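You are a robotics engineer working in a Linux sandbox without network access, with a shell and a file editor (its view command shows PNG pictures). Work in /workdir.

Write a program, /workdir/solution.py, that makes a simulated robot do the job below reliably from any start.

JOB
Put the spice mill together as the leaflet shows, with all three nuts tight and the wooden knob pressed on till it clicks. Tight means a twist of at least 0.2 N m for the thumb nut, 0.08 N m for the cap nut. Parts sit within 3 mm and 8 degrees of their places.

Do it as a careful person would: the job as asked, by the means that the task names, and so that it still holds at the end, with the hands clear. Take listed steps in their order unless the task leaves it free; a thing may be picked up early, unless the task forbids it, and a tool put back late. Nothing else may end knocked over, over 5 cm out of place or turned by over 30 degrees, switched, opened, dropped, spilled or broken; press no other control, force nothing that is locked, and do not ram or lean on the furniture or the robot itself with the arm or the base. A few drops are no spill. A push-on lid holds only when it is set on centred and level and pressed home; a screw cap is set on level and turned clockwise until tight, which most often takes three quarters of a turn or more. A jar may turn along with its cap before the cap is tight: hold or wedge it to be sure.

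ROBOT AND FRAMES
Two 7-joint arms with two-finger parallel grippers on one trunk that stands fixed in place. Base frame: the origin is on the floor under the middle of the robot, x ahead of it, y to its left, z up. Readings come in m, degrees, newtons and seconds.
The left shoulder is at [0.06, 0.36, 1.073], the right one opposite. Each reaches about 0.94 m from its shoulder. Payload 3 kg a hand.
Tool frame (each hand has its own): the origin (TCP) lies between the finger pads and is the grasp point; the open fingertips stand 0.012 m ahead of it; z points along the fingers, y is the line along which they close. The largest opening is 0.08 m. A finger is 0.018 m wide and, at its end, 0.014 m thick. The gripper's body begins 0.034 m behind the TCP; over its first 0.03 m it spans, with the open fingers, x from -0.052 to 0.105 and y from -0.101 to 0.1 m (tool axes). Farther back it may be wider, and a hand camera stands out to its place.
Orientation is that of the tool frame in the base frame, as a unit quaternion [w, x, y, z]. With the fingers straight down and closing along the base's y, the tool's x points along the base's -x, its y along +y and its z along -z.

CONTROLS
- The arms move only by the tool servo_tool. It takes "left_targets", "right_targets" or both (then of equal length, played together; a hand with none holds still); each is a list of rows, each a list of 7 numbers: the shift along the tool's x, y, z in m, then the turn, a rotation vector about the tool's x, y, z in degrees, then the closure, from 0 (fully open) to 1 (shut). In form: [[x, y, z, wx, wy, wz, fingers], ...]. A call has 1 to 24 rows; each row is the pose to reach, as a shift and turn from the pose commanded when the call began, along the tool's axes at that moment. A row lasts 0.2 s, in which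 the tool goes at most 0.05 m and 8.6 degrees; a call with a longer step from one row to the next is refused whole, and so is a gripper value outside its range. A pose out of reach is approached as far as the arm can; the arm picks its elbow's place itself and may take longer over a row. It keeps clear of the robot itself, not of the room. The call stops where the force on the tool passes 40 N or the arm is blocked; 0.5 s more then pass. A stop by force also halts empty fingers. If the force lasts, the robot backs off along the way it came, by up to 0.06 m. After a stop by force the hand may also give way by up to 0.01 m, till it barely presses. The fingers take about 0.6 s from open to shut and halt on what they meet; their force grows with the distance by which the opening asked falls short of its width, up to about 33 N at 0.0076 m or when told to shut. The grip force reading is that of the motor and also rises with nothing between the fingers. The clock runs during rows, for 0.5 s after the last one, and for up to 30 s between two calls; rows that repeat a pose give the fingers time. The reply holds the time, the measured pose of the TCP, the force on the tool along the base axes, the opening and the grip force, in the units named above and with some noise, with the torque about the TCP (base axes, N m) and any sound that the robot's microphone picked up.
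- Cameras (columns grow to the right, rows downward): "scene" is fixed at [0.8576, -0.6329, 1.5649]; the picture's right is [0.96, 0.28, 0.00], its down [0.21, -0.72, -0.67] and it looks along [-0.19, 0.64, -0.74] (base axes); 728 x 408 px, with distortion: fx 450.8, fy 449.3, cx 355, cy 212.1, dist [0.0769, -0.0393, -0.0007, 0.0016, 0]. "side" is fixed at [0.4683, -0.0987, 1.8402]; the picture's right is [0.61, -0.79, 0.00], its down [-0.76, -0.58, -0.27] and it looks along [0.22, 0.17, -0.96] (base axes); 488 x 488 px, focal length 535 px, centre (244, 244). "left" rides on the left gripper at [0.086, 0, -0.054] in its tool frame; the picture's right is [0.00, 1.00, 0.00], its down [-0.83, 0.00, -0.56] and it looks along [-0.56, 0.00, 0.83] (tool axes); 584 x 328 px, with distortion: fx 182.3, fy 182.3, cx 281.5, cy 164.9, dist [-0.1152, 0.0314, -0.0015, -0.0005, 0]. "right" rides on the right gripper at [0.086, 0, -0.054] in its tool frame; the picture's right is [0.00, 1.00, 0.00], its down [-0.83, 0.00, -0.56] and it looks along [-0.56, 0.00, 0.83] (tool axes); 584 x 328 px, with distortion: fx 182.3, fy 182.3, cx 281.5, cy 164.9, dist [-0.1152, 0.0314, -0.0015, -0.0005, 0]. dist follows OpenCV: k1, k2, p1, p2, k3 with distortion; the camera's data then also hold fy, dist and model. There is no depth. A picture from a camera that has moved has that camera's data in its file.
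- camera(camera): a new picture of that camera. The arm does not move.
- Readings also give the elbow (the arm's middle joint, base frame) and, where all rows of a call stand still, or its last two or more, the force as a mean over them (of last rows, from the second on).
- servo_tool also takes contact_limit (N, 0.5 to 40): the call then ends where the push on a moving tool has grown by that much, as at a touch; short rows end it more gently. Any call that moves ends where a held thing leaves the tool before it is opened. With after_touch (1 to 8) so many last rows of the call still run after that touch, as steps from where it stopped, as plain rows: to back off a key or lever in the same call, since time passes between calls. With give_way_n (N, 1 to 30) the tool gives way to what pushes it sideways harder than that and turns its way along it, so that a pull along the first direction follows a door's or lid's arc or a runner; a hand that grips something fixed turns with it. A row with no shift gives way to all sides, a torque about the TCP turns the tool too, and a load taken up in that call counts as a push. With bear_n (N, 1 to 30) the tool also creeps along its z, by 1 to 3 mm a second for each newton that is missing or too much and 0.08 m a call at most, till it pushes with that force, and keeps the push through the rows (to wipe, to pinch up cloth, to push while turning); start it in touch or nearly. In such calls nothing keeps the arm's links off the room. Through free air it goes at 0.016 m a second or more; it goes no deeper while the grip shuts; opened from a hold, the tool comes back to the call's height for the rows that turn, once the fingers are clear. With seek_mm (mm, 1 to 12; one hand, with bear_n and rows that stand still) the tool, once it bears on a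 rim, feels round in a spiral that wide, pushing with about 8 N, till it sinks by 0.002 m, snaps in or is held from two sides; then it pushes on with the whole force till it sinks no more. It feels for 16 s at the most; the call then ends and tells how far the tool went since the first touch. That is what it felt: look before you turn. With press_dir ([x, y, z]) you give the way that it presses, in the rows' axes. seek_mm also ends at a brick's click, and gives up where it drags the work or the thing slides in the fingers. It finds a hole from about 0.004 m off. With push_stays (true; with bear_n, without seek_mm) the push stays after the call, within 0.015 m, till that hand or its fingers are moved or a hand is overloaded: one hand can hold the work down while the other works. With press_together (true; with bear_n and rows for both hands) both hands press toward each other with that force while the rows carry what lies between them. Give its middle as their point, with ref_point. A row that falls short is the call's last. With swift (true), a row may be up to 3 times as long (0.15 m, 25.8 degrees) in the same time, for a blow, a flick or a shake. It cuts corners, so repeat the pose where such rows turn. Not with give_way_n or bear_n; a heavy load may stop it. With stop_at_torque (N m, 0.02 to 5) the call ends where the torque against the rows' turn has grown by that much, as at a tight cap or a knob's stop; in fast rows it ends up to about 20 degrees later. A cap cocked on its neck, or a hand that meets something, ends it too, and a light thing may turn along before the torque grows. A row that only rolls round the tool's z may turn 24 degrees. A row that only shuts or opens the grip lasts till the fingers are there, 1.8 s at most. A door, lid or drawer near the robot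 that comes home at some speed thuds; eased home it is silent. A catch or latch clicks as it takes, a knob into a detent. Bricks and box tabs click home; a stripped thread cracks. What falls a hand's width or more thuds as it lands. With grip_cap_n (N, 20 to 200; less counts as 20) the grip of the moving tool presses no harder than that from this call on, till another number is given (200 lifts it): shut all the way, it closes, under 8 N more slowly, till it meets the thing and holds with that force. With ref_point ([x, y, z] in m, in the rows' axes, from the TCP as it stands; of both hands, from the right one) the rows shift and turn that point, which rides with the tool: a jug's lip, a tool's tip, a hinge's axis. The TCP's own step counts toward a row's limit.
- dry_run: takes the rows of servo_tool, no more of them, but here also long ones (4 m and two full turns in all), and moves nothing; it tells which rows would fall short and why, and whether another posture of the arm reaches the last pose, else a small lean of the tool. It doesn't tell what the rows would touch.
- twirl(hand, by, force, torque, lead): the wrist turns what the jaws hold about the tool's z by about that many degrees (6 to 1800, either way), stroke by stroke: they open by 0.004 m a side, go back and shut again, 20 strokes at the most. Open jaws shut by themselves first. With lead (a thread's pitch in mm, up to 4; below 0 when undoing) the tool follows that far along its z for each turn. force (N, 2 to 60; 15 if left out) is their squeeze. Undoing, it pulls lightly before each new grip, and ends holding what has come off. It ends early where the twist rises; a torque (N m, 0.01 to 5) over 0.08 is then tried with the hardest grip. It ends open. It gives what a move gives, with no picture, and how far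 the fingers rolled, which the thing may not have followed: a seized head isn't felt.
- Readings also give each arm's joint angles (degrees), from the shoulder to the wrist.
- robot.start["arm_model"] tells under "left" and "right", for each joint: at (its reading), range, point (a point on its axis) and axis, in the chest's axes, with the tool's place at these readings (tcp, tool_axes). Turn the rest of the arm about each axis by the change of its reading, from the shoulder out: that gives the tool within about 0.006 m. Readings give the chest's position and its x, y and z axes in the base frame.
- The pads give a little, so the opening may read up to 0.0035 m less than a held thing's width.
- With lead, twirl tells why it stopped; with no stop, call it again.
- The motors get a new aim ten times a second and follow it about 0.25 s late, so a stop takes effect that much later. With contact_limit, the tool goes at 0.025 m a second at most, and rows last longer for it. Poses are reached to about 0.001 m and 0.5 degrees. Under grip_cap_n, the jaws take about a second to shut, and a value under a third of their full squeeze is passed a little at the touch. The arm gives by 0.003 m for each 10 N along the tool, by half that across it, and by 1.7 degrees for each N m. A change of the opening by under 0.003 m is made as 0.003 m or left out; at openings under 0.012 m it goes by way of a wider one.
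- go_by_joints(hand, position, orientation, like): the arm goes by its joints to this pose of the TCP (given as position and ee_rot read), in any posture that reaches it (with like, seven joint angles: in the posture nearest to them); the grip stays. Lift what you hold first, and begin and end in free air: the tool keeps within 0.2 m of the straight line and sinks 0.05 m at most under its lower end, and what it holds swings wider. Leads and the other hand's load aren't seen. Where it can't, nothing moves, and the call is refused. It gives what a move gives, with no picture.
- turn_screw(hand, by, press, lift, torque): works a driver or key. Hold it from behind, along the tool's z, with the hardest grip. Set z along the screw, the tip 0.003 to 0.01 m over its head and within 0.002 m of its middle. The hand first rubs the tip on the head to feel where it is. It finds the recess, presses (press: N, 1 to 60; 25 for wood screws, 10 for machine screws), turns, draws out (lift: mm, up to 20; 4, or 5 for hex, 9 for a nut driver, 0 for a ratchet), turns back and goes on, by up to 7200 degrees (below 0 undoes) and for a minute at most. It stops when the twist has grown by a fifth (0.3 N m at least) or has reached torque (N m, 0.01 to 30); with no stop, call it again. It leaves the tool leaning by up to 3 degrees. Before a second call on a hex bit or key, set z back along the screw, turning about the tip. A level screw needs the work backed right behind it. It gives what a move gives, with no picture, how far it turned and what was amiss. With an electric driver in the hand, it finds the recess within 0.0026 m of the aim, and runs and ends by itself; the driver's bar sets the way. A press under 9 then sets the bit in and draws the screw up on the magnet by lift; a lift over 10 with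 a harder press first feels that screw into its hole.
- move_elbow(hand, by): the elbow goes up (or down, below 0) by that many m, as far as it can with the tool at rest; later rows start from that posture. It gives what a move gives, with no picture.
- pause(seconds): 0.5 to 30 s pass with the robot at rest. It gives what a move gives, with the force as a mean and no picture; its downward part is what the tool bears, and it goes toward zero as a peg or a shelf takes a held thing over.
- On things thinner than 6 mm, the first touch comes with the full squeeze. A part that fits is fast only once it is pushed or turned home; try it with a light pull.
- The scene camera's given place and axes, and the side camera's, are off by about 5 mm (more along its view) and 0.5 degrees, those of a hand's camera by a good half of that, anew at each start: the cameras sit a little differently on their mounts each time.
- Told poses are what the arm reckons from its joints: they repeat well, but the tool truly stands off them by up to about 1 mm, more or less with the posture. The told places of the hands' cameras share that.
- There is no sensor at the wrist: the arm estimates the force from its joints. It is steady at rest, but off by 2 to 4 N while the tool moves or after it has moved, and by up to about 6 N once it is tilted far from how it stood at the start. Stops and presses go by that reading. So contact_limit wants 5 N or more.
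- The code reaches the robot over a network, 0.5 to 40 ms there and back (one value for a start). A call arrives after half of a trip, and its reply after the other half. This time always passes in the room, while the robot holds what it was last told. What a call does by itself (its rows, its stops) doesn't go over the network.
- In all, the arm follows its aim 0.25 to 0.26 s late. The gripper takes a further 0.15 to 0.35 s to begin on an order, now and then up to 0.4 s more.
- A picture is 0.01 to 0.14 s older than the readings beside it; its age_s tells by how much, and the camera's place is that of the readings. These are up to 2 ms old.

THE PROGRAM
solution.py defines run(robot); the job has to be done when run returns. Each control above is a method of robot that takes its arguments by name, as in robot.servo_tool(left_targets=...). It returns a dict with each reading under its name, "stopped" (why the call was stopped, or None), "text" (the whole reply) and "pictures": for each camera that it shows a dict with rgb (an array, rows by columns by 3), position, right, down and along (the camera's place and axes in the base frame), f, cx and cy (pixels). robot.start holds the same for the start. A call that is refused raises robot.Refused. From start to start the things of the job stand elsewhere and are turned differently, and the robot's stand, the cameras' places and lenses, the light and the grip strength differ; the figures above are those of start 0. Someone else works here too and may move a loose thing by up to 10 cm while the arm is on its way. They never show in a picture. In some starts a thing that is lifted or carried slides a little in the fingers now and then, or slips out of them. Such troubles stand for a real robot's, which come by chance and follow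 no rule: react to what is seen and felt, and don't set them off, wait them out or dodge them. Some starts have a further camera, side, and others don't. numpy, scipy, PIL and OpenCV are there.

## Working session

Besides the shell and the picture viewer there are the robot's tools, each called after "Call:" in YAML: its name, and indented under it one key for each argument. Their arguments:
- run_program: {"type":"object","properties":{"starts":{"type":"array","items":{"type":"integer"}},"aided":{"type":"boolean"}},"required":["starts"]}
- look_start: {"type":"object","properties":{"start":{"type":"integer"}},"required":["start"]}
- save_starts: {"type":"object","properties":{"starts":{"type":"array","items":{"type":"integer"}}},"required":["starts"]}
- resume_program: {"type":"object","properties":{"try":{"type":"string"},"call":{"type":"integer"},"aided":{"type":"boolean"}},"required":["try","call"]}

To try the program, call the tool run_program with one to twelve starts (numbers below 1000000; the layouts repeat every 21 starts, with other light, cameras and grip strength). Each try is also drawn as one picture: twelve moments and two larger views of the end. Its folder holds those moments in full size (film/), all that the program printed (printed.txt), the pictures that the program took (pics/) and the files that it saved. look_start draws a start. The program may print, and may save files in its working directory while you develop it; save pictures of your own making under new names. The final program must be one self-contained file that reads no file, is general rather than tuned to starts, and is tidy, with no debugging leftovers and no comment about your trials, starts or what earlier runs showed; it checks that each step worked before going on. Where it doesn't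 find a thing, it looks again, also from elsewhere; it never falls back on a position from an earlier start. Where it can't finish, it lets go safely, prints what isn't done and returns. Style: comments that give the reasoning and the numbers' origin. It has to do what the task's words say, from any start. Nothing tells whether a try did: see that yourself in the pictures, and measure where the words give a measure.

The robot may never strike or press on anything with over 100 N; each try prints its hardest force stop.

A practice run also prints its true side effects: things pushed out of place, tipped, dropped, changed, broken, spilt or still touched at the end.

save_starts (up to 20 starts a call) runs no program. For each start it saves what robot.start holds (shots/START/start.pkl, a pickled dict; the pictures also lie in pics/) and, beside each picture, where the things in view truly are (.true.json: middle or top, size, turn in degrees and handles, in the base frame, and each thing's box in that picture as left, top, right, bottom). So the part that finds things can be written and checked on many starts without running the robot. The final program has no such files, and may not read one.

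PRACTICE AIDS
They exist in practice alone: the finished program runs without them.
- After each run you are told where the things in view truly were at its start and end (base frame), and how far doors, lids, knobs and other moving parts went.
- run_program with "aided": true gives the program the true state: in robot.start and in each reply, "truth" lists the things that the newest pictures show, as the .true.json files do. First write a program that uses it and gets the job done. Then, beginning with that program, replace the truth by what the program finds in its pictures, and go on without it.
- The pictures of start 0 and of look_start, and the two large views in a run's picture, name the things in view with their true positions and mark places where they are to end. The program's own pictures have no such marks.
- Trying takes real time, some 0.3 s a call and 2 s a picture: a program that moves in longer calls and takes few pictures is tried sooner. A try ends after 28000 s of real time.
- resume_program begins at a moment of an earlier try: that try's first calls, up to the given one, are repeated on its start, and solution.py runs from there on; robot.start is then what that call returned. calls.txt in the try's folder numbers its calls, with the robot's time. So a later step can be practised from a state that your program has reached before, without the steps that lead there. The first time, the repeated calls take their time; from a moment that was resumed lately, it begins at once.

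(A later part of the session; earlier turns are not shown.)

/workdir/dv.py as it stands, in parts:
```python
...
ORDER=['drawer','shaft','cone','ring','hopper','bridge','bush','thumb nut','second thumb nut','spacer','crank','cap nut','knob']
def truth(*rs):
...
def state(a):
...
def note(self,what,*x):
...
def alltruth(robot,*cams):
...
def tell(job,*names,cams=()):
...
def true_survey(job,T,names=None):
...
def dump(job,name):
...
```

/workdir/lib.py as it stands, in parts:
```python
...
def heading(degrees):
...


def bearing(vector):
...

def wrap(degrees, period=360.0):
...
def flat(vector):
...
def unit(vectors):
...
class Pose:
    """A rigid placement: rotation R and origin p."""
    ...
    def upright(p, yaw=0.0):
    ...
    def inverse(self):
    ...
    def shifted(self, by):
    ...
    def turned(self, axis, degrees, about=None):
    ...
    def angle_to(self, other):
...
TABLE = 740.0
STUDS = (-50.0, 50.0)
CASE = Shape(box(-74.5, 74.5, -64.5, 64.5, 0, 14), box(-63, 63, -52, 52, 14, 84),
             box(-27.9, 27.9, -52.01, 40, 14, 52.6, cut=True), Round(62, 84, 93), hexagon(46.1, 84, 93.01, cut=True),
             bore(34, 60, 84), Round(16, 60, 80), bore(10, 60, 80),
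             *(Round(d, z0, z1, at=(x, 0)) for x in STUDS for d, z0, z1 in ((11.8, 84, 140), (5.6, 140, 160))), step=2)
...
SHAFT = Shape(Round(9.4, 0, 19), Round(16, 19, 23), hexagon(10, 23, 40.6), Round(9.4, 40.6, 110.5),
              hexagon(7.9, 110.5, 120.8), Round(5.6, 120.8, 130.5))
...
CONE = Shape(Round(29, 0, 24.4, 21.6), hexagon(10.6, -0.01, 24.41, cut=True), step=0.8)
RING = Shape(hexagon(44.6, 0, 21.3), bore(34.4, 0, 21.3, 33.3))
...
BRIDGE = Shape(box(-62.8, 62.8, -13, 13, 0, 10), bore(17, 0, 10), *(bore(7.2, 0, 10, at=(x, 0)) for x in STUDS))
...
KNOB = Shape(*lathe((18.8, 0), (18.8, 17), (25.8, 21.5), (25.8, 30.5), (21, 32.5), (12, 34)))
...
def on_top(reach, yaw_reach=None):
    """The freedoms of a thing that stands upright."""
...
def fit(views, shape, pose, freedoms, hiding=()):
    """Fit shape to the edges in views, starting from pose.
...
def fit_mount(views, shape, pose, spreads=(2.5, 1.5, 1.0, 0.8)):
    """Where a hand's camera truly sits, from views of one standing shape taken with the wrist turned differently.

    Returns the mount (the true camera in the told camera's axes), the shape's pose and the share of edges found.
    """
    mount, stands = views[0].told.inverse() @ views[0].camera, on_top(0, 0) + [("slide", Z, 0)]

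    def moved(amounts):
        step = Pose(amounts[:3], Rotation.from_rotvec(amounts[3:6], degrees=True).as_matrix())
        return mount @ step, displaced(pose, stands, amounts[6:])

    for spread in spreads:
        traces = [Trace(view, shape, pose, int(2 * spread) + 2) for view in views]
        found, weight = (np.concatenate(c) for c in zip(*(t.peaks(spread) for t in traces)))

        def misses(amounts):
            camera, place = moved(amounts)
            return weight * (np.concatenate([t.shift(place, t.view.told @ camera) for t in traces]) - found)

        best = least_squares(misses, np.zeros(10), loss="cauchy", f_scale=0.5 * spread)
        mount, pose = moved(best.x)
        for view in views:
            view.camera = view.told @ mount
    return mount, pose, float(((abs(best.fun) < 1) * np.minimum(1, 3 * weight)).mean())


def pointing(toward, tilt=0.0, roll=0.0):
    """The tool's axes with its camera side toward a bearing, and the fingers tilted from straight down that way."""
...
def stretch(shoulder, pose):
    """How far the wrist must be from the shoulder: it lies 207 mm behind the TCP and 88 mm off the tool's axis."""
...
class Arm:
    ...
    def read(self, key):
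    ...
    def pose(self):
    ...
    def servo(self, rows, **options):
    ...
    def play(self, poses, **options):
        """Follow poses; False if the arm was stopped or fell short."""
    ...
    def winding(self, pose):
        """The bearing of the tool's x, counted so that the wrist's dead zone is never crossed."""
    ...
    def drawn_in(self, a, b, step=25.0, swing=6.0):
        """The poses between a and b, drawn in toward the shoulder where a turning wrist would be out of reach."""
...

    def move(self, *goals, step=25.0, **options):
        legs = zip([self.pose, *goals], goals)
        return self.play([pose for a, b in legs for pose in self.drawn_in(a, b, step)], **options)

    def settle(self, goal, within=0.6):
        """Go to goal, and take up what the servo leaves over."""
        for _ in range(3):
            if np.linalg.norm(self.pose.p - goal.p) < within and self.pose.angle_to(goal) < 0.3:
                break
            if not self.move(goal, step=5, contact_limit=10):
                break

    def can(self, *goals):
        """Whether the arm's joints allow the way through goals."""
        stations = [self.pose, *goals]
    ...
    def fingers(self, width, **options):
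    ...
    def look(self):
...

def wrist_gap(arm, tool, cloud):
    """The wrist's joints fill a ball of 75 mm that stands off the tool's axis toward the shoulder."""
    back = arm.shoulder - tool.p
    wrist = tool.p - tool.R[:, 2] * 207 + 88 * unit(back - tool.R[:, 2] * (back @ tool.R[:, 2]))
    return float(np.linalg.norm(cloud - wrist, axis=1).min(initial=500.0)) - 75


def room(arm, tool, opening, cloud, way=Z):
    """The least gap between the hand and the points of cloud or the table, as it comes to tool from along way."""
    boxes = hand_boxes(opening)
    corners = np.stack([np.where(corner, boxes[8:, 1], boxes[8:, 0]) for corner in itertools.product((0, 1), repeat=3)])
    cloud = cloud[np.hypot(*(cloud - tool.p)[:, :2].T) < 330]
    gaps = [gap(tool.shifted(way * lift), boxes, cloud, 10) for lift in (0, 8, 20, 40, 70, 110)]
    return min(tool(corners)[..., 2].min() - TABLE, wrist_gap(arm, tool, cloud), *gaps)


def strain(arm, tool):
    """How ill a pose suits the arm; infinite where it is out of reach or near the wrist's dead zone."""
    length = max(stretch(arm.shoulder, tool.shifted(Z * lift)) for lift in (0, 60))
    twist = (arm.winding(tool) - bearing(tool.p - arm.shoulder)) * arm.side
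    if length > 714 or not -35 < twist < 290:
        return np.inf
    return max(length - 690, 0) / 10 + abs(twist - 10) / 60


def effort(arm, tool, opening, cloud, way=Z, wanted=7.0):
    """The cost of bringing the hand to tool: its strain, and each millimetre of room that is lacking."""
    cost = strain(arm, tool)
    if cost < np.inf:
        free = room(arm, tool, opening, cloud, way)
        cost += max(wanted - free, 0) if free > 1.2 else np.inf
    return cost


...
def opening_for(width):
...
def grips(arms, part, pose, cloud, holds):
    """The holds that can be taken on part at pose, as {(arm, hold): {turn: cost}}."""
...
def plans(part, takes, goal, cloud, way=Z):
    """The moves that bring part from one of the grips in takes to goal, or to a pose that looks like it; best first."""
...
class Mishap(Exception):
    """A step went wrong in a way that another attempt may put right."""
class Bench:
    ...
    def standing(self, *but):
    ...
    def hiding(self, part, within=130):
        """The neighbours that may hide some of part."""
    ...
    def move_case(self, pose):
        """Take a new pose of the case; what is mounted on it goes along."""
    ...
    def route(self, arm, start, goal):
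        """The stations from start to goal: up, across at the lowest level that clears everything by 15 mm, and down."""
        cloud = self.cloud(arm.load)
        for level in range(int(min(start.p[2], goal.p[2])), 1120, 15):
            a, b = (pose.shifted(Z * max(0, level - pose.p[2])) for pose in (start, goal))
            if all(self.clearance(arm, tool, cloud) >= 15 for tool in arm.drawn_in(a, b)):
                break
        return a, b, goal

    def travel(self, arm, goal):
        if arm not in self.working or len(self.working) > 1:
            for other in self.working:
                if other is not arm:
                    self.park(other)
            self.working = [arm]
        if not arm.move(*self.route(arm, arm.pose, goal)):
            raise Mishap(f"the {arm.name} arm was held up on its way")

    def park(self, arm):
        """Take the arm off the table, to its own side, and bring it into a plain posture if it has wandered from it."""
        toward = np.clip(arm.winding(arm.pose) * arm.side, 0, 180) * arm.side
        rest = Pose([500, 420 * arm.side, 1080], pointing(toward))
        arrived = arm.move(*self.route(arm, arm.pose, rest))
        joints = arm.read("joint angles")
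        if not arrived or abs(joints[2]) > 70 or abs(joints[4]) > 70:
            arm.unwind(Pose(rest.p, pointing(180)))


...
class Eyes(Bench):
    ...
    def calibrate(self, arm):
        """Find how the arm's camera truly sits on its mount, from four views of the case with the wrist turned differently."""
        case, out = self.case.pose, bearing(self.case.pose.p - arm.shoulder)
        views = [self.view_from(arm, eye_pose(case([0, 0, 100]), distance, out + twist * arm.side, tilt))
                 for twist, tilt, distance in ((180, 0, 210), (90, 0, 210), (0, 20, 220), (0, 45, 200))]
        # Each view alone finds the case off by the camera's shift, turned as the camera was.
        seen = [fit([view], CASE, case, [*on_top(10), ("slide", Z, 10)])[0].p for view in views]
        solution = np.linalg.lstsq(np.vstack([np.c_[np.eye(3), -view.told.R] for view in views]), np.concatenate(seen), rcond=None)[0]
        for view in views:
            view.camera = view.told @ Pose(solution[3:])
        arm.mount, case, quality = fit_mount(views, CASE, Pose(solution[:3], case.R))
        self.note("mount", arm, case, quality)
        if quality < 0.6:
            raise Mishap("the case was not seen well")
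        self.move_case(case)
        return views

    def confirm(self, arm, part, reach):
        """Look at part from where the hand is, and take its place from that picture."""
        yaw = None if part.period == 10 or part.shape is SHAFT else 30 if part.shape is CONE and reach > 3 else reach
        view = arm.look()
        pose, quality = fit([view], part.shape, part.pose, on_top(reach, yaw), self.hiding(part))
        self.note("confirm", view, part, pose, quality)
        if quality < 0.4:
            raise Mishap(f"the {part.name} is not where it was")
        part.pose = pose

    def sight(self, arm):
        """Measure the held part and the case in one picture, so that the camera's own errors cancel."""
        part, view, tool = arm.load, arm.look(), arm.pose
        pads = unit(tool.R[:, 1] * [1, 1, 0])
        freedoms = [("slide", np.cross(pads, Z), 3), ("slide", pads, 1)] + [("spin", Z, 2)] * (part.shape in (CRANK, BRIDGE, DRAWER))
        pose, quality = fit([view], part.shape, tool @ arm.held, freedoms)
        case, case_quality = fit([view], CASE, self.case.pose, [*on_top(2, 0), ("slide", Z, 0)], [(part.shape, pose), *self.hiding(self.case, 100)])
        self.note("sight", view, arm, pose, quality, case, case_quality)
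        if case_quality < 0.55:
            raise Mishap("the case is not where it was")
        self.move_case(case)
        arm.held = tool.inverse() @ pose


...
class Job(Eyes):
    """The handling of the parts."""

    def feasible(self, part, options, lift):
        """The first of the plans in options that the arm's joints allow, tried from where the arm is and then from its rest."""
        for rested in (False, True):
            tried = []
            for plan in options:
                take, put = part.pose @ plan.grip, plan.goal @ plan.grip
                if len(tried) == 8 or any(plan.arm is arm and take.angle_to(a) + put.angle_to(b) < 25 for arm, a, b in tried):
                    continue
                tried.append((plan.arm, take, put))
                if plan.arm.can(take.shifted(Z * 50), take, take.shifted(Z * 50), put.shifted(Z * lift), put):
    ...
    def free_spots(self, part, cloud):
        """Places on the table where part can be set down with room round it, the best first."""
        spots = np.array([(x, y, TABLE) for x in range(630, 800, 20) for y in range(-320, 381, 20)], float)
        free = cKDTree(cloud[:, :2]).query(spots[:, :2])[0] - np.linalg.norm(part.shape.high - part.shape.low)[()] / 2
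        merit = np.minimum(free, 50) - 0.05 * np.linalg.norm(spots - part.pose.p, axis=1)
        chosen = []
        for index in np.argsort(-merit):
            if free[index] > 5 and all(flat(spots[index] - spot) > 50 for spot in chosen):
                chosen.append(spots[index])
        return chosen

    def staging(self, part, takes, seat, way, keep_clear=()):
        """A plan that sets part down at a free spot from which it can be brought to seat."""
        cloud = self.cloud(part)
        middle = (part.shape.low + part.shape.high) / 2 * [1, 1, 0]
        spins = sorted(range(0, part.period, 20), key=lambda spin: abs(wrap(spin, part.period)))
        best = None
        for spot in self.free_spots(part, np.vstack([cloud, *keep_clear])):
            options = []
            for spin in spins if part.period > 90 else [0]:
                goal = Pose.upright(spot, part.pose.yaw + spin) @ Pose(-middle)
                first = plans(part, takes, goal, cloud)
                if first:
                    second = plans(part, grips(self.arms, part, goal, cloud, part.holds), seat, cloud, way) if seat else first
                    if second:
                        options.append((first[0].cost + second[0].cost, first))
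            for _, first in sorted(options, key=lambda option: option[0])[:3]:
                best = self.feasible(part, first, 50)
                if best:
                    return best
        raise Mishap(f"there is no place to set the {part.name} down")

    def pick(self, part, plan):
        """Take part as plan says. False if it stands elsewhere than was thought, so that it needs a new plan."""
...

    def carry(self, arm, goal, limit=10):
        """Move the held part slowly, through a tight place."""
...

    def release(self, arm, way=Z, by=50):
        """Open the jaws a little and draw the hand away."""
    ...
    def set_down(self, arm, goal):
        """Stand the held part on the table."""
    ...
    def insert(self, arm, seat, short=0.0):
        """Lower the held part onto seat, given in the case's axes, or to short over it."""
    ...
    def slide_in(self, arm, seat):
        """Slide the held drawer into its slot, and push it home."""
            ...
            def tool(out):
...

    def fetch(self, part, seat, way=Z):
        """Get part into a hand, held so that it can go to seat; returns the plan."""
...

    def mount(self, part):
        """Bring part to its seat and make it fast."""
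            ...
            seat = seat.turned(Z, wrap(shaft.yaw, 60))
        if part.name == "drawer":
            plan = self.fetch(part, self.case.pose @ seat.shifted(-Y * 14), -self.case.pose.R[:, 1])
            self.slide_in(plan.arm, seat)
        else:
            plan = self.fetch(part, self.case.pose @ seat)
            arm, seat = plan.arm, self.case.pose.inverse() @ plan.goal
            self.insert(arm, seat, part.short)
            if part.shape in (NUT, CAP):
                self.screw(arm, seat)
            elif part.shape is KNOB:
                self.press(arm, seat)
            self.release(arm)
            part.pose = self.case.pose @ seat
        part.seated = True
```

View /workdir/tmp/o.png

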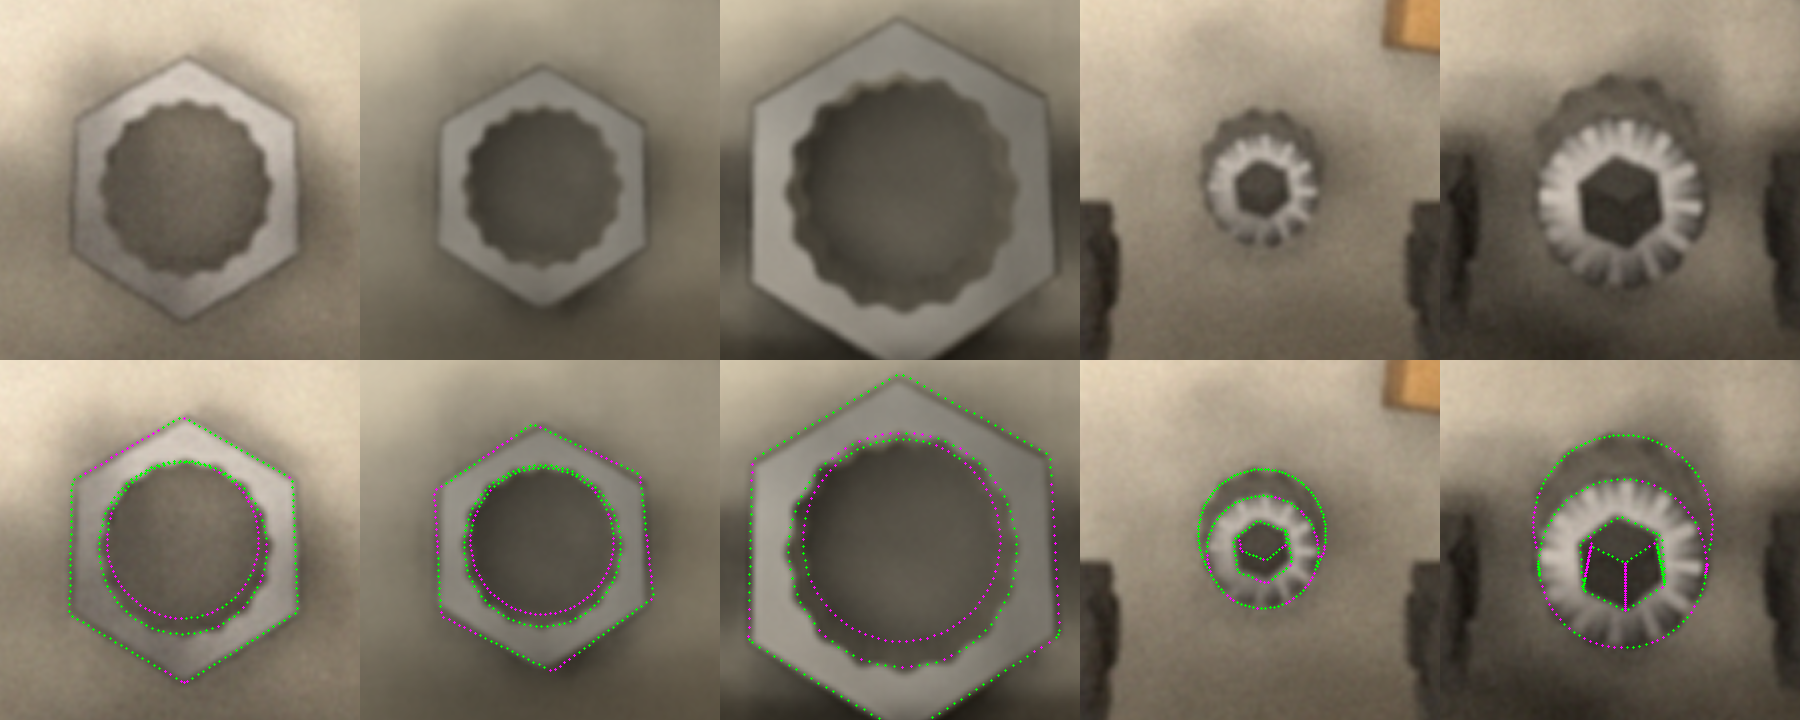

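```bash
cd /workdir && python - <<'E'
s=open('src/e_plan.py').read()
a=s.index("def strain("); b=s.index("def effort(")
s=s[:a]+'''def wrist_bend(arm, tool):
    """Roughly the sixth joint's angle with the elbow up, from the upper arm's 327 mm and the forearm's 393 mm."""
    out = heading(bearing(tool.p - arm.shoulder))
    wrist = wrist_of(arm, tool) - arm.shoulder
    span = np.linalg.norm(wrist)
    inner = np.arccos(np.clip((393 ** 2 + span ** 2 - 327 ** 2) / (2 * 393 * span), -1, 1))
    return 78 + np.degrees(np.arcsin(wrist[2] / span) - inner - np.arctan2(tool.R[:, 2] @ out, -tool.R[2, 2]))


def strain(arm, tool):
    """How ill a pose suits the arm; infinite where it is out of reach or near the wrist's dead zone."""
    length = max(stretch(arm.shoulder, tool.shifted(Z * lift)) for lift in (0, 60))
    twist = (arm.winding(tool) - bearing(tool.p - arm.shoulder)) * arm.side
    if length > 714 or not -35 < twist < 290:
        return np.inf
    # The sixth joint ends at -33 degrees; near that the elbow has to swing far out.
    return max(length - 690, 0) / 10 + abs(twist - 10) / 60 + max(-18 - wrist_bend(arm, tool), 0) / 6


'''+s[b:]
a=s.index("def wrist_gap("); b=s.index("def room(")
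s=s[:a]+'''def wrist_of(arm, tool):
    back = arm.shoulder - tool.p
    return tool.p - tool.R[:, 2] * 207 + 88 * unit(back - tool.R[:, 2] * (back @ tool.R[:, 2]))


def wrist_gap(arm, tool, cloud):
    """The wrist's joints fill a ball of 75 mm."""
    return float(np.linalg.norm(cloud - wrist_of(arm, tool), axis=1).min(initial=500.0)) - 75


'''+s[b:]
open('src/e_plan.py','w').write(s)

s=open('src/d_arm.py').read()
a=s.index("    def move(self"); b=s.index("    def settle(")
s=s[:a]+'''    def move(self, *goals, step=25.0, **options):
        """Go through goals. Where a joint's end is in the way, the elbow is lowered and the move taken up again."""
        for goal in goals:
            for lowered in range(3):
                if self.play(self.drawn_in(self.pose, goal, step), **options):
                    break
                if self.reply["stopped"] or lowered == 2:
                    return False
                print("ELBOW", np.round(self.read("joint angles")), self.read("elbow"), self.pose.p - goal.p)
                self.reply = self.robot.move_elbow(hand=self.name, by=-0.06)
                print("   ->", np.round(self.read("joint angles")), self.read("elbow"))
        return True

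'''+s[b:]
open('src/d_arm.py','w').write(s)

s=open('src/g_bench.py').read()
a=s.index("    def travel("); b=s.index("    def park(")
s=s[:a]+'''    def travel(self, arm, goal):
        for other in [other for other in self.working if other is not arm]:
            self.park(other)
        self.working = [arm]
        if not arm.move(*self.route(arm, arm.pose, goal)):
            raise Mishap(f"the {arm.name} arm was held up on its way")

'''+s[b:]
s+="        self.working = [other for other in self.working if other is not arm]\n"
s=s.replace("        return a, b, goal\n","        return [pose for before, pose in zip((start, a, b), (a, b, goal)) if np.linalg.norm(pose.p - before.p) + pose.angle_to(before) > 0.5]\n")
open('src/g_bench.py','w').write(s)

s=open('src/h_eyes.py').read()
s=s.replace("        yaw = None if part.period == 10 or part.shape is SHAFT else 30 if part.shape is CONE and reach > 3 else reach\n",
"        yaw = reach if part.period > 90 else {CONE: 30, RING: 8}.get(part.shape) if reach > 3 else None\n")
s=s.replace("[*on_top(2, 0), (\"slide\", Z, 0)]","on_top(3, 1)")
open('src/h_eyes.py','w').write(s)

s=open('src/i_job.py').read()
a=s.index("    def pick(self"); b=s.index("    def carry(")
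s=s[:a]+'''    def grasp(self, part, plan):
        """Close the fingers on part as plan says. False if it stands elsewhere than was thought, so that it needs a new plan."""
        arm, thought = plan.arm, part.pose
        arm.fingers(opening_for(plan.width))
        self.travel(arm, (part.pose @ plan.grip).shifted(Z * 48))
        self.confirm(arm, part, 6)
        if flat(part.pose.p - thought.p) > 4 or abs(wrap(part.pose.yaw - thought.yaw)) > 8:
            return False
        for height in (22, 0):
            if not arm.move((part.pose @ plan.grip).shifted(Z * height), step=5, contact_limit=7):
                raise Mishap(f"the fingers did not get down to the {part.name}")
            self.confirm(arm, part, 1.5)
        arm.settle(part.pose @ plan.grip)
        arm.fingers(0)
        if abs(arm.width - plan.width) > 2.5:
            raise Mishap(f"the fingers did not get the {part.name}")
        return True

    def pick(self, part, plan):
        """Grasp part and lift it."""
        if not self.grasp(part, plan):
            return False
        # The pads have drawn the part to their middle and, if it has flats, into line with them.
        arm = plan.arm
        held = arm.pose.inverse() @ part.pose
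        arm.load, arm.held, part.pose = part, held.shifted(Y * (plan.grip.inverse().p[1] - held.p[1])), None
        self.carry(arm, arm.pose.shifted(Z * 25))
        return True

'''+s[b:]
a=s.index("    def fetch(self"); b=s.index("    def mount(")
s=s[:a]+'''    def takes(self, part, holds):
        return grips(self.arms, part, part.pose, self.cloud(part), holds)

    def set_aside(self, part, keep_clear, seat=None, way=Z):
        """Move part to a free spot, away from the points of keep_clear."""
        for _ in range(4):
            plan = self.staging(part, self.takes(part, [*part.holds, *part.spare_holds]), seat, way, keep_clear)
            self.note("plan", part, plan)
            if self.pick(part, plan):
                return self.set_down(plan.arm, plan.goal)

    def loose(self, *but):
        return [part for part in self.standing(*but) if part.holds and not part.seated]

    def clear_way(self, swept, *but):
        """Set aside the loose parts that stand within 4 mm of the points of swept."""
        tree = cKDTree(swept)
        for part in self.loose(*but):
            if tree.query(part.pose(part.shape.skin))[0].min() < 4:
                self.set_aside(part, swept)

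    def rake(self, bar):
        """The bridge can be pinched only from the side or from above, where the arm's reach is short.
        Fingers that point outward reach farther: they go down behind it and draw it nearer."""
        out = bar.pose.R[:, 1] * np.sign(bar.pose.R[0, 1])
        fixed = self.cloud(*self.loose())
        pull = next((d for d in range(10, 150, 10) if grips(self.arms, bar, bar.pose.shifted(-out * d), fixed, bar.holds)), 140) + 10
        skin = bar.pose(BRIDGE.skin)
        self.clear_way(np.vstack([skin - out * d for d in range(0, pull + 22, 4)]), bar)
        cloud, options = self.cloud(bar), []
        for arm, tilt, along in itertools.product(self.arms, (25, 35, 45), (0, -12, 12)):
            # The fingertips' lowest corners run 2 mm over the table, and their backs meet the bar's upper edge.
            sin, cos = np.sin(np.radians(tilt)), np.cos(np.radians(tilt))
            touch = Pose(bar.pose(X * along) + out * (13 + 8 * sin / cos + 9 * cos - 12 * sin) + Z * (2 + 9 * sin + 12 * cos), pointing(bearing(out), tilt))
            cost = max(effort(arm, touch.shifted(out * d), 60, cloud) for d in (8, -pull / 2, -pull))
            options.append((cost + tilt / 20 + abs(along) / 10, arm, bar.pose.inverse() @ touch))
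        cost, arm, touch = min(options, key=lambda option: option[0])
        self.note("rake", arm, pull, cost)
        if cost == np.inf:
            raise Mishap("the bridge is out of reach")
        arm.fingers(60)
        self.travel(arm, (bar.pose @ touch).shifted(out * 8 + Z * 45))
        self.confirm(arm, bar, 6)
        touch = bar.pose @ touch
        done = arm.move(touch.shifted(out * 8), touch.shifted(-out * pull), step=5, contact_limit=10)
        bar.pose = bar.pose.shifted(out * min(0, (arm.pose.p - touch.p) @ out))
        arm.move(arm.pose.shifted(out * 4), arm.pose.shifted(out * 4 + Z * 45))
        if not done:
            raise Mishap("the bridge could not be drawn nearer")
        self.confirm(arm, bar, 8)

    def make_room(self, part):
        """Move the neighbour that keeps the hand from part, or draw part nearer."""
        for other in sorted(self.loose(part), key=lambda other: flat(other.pose.p - part.pose.p))[:3]:
            if grips(self.arms, part, part.pose, self.cloud(part, other), part.holds):
                return self.set_aside(other, part.pose(part.shape.skin))
        if part.shape is not BRIDGE:
            raise Mishap(f"no hand can get at the {part.name}")
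        self.rake(part)

    def fetch(self, part, seat, way=Z):
        """Get part into a hand, held so that it can go to seat; returns the plan."""
        for _ in range(8):
            takes = self.takes(part, part.holds)
            plan = self.feasible(part, plans(part, takes, seat, self.cloud(part), way), part.entry + 8)
            self.note("plan", part, plan)
            if plan:
                if self.pick(part, plan):
                    return plan
            elif takes or self.takes(part, part.spare_holds):
                self.set_aside(part, self.keep_clear, seat, way)
            else:
                self.make_room(part)
        raise Mishap(f"the {part.name} could not be taken")

    def draw_mill(self):
        """Nuts are turned by the upright left hand, which reaches 795 mm from its shoulder. If a stud stands
        farther off, slide the mill nearer by its bush, which is over the middle of the base."""
        shoulder, bush = self.arms[0].shoulder, self.parts["bush"]
        by = max(flat(self.case.pose([x, 0, 0]) - shoulder) for x in STUDS) - 795
        if by <= 0:
            return
        shift = heading(bearing(shoulder - self.case.pose.p)) * (by + 5)
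        plate = self.case.pose(CASE.skin[CASE.skin[:, 2] < 30])
        self.clear_way(np.vstack([plate + shift * share for share in (0.5, 1, 1.5)]))
        cloud = self.cloud(bush)
        takes = [(effort(arm, bush.pose.turned(Z, angle) @ hold.tool, hold.width + 8, cloud) + hold.cost, arm, hold, angle)
                 for arm in self.arms for hold in bush.holds for angle in hold.turns]
        _, arm, hold, angle = min(takes, key=lambda option: option[0])
        grip = Pose.upright((0, 0, 0), angle) @ hold.tool
        arm.fingers(hold.width + 8)
        self.travel(arm, (bush.pose @ grip).shifted(Z * 50))
        self.see_case(arm)
        arm.move(bush.pose @ grip, step=5, contact_limit=7)
        arm.fingers(0)
        before = arm.pose
        arm.move(before.shifted(shift), step=3, contact_limit=20)
        self.note("drawn", arm, shift, arm.pose.p - before.p)
        self.move_case(self.case.pose.shifted((arm.pose.p - before.p) * [1, 1, 0]))
        arm.fingers(hold.width + 8)
        arm.move(arm.pose.shifted(Z * 50), step=5, contact_limit=10)
        self.see_case(arm, 6)

    def tighten(self, nut, torque):
        """Run a nut that sits on the start of its thread down, and tighten it."""
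        arm = self.arms[0]
        facing = pointing(bearing(nut.pose.p - arm.shoulder) + 130)
        arm.fingers(36)
        self.travel(arm, Pose(nut.pose([0, 0, 60]), facing))
        self.see_case(arm)
        self.confirm(arm, nut, 1.5)
        arm.move(Pose(nut.pose([0, 0, 17]), facing), step=5, contact_limit=7)
        arm.settle(Pose(nut.pose([0, 0, 17]), facing), 0.4)
        for _ in range(5):
            arm.reply = self.robot.twirl(hand=arm.name, by=720, force=15, torque=torque, lead=1.0)
            self.note("twirl", arm, arm.reply["text"].split("chest axes")[-1][50:] if _ == 0 else "")
            tell(self, nut.name, "crank", "case")
        arm.move(arm.pose.shifted(Z * 45), step=5, contact_limit=10)

'''+s[b:]
a=s.index("        if part.name == \"drawer\":")
s=s[:a]+'''        if part.name == "drawer":
            out = self.case.pose @ seat.shifted(-Y * 92)
            self.keep_clear = np.vstack([out.shifted(self.case.pose.R[:, 1] * d)(part.shape.skin) for d in (-28, 0, 40)])
            self.clear_way(self.keep_clear, part)
            plan = self.fetch(part, self.case.pose @ seat.shifted(-Y * 14), -self.case.pose.R[:, 1])
            self.slide_in(plan.arm, seat)
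            self.keep_clear = np.zeros((0, 3))
        else:
            plan = self.fetch(part, self.case.pose @ seat)
            arm, seat = plan.arm, self.case.pose.inverse() @ plan.goal
            self.insert(arm, seat, part.short)
            if part.shape is KNOB:
                self.press(arm, seat)
            self.release(arm)
            part.pose = (self.case.pose @ seat).shifted(Z * part.short)
        part.seated = True
'''
s=s.replace("keep_clear=()):","keep_clear):").replace("np.vstack([cloud, *keep_clear])","np.vstack([cloud, keep_clear])")
s=s.replace('''    """The handling of the parts."""
''','''    """The handling of the parts."""

    keep_clear = np.zeros((0, 3))
''')
s=s.replace("np.linalg.norm(part.shape.high - part.shape.low)[()] / 2","flat(part.shape.high - part.shape.low) / 2")
open('src/i_job.py','w').write(s)
s=open('src/h_eyes.py').read()
s+='''
    def see_case(self, arm, reach=3):
        """Take the case's place anew, as this arm sees it."""
        view = arm.look()
        case, quality = fit([view], CASE, self.case.pose, on_top(reach, reach / 2), self.hiding(self.case, 100))
        self.note("case", case.p - self.case.pose.p, case.yaw - self.case.pose.yaw, quality)
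        if quality < 0.55:
            raise Mishap("the case is not where it was")
        self.move_case(case)
'''
s=s.replace("""        self.move_case(case)
        return views""","""        self.move_case(case)
        return views""")
open('src/h_eyes.py','w').write(s)
# fixed table height in the mount fit
s=open('src/c_view.py').read()
s=s.replace('on_top(0, 0) + [("slide", Z, 0)]','on_top(0, 0)').replace("np.zeros(10), loss","np.zeros(9), loss")
open('src/c_view.py','w').write(s)
s=open('src/h_eyes.py').read()
s=s.replace("np.c_[np.eye(3), -view.told.R] for view in views]), np.concatenate(seen), rcond=None)[0]","np.c_[np.eye(3, 2), -view.told.R] for view in views]), np.concatenate(seen - Z * TABLE), rcond=None)[0]")
s=s.replace("Pose(solution[3:])","Pose(solution[2:])").replace("Pose(solution[:3], case.R)","Pose([*solution[:2], TABLE], case.R)")
open('src/h_eyes.py','w').write(s)
E
cat > y1.py <<'E'
def press(self,a,seat):
    for d in range(1,14,2):
        a.move((self.case.pose@seat@a.held.inverse()).shifted(Z*(8-d)),step=1); a.servo([[0]*6+[1]]*3); print('  press',d,state(a))
        if a.reply['stopped']: break
    tell(self,'knob','crank','case')
Job.press=press
def run(robot):
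    job=Job(robot); L,R=job.arms; T=truth(robot.start); true_survey(job,T)
    for a in (R,L):
        job.calibrate(a); T.update(alltruth(robot,a.name)); true_survey(job,T,[n for n in T if n!='case'])
    print([n for n,p in job.parts.items() if p.pose is None], T['leaflet'].raw if 'leaflet' in T else None)
    for n in ORDER:
        p=job.parts[n]
        if n=='thumb nut': job.draw_mill()
        for attempt in range(4):
            try: job.mount(p); tell(job,n); dump(job,n); break
            except Mishap as e:
                print('MISHAP',e,[state(a) for a in job.working]); a=job.working[0]
                if a.load and a.width>1.5: tell(job,n); return
                a.load=None; a.fingers(60); a.move(a.pose.shifted(Z*40)); T=tell(job,n); true_survey(job,T,[n])
                if T[n].tilt>10: return
        else: return
        if n=='second thumb nut':
            job.tighten(p,0.3); job.tighten(job.parts['thumb nut'],0.3)
        if n=='cap nut': job.tighten(p,0.15)
E
./mk.sh; cat lib.py dv.py y1.py > solution.py; python -c "import solution"
```

```text
(no output)
```

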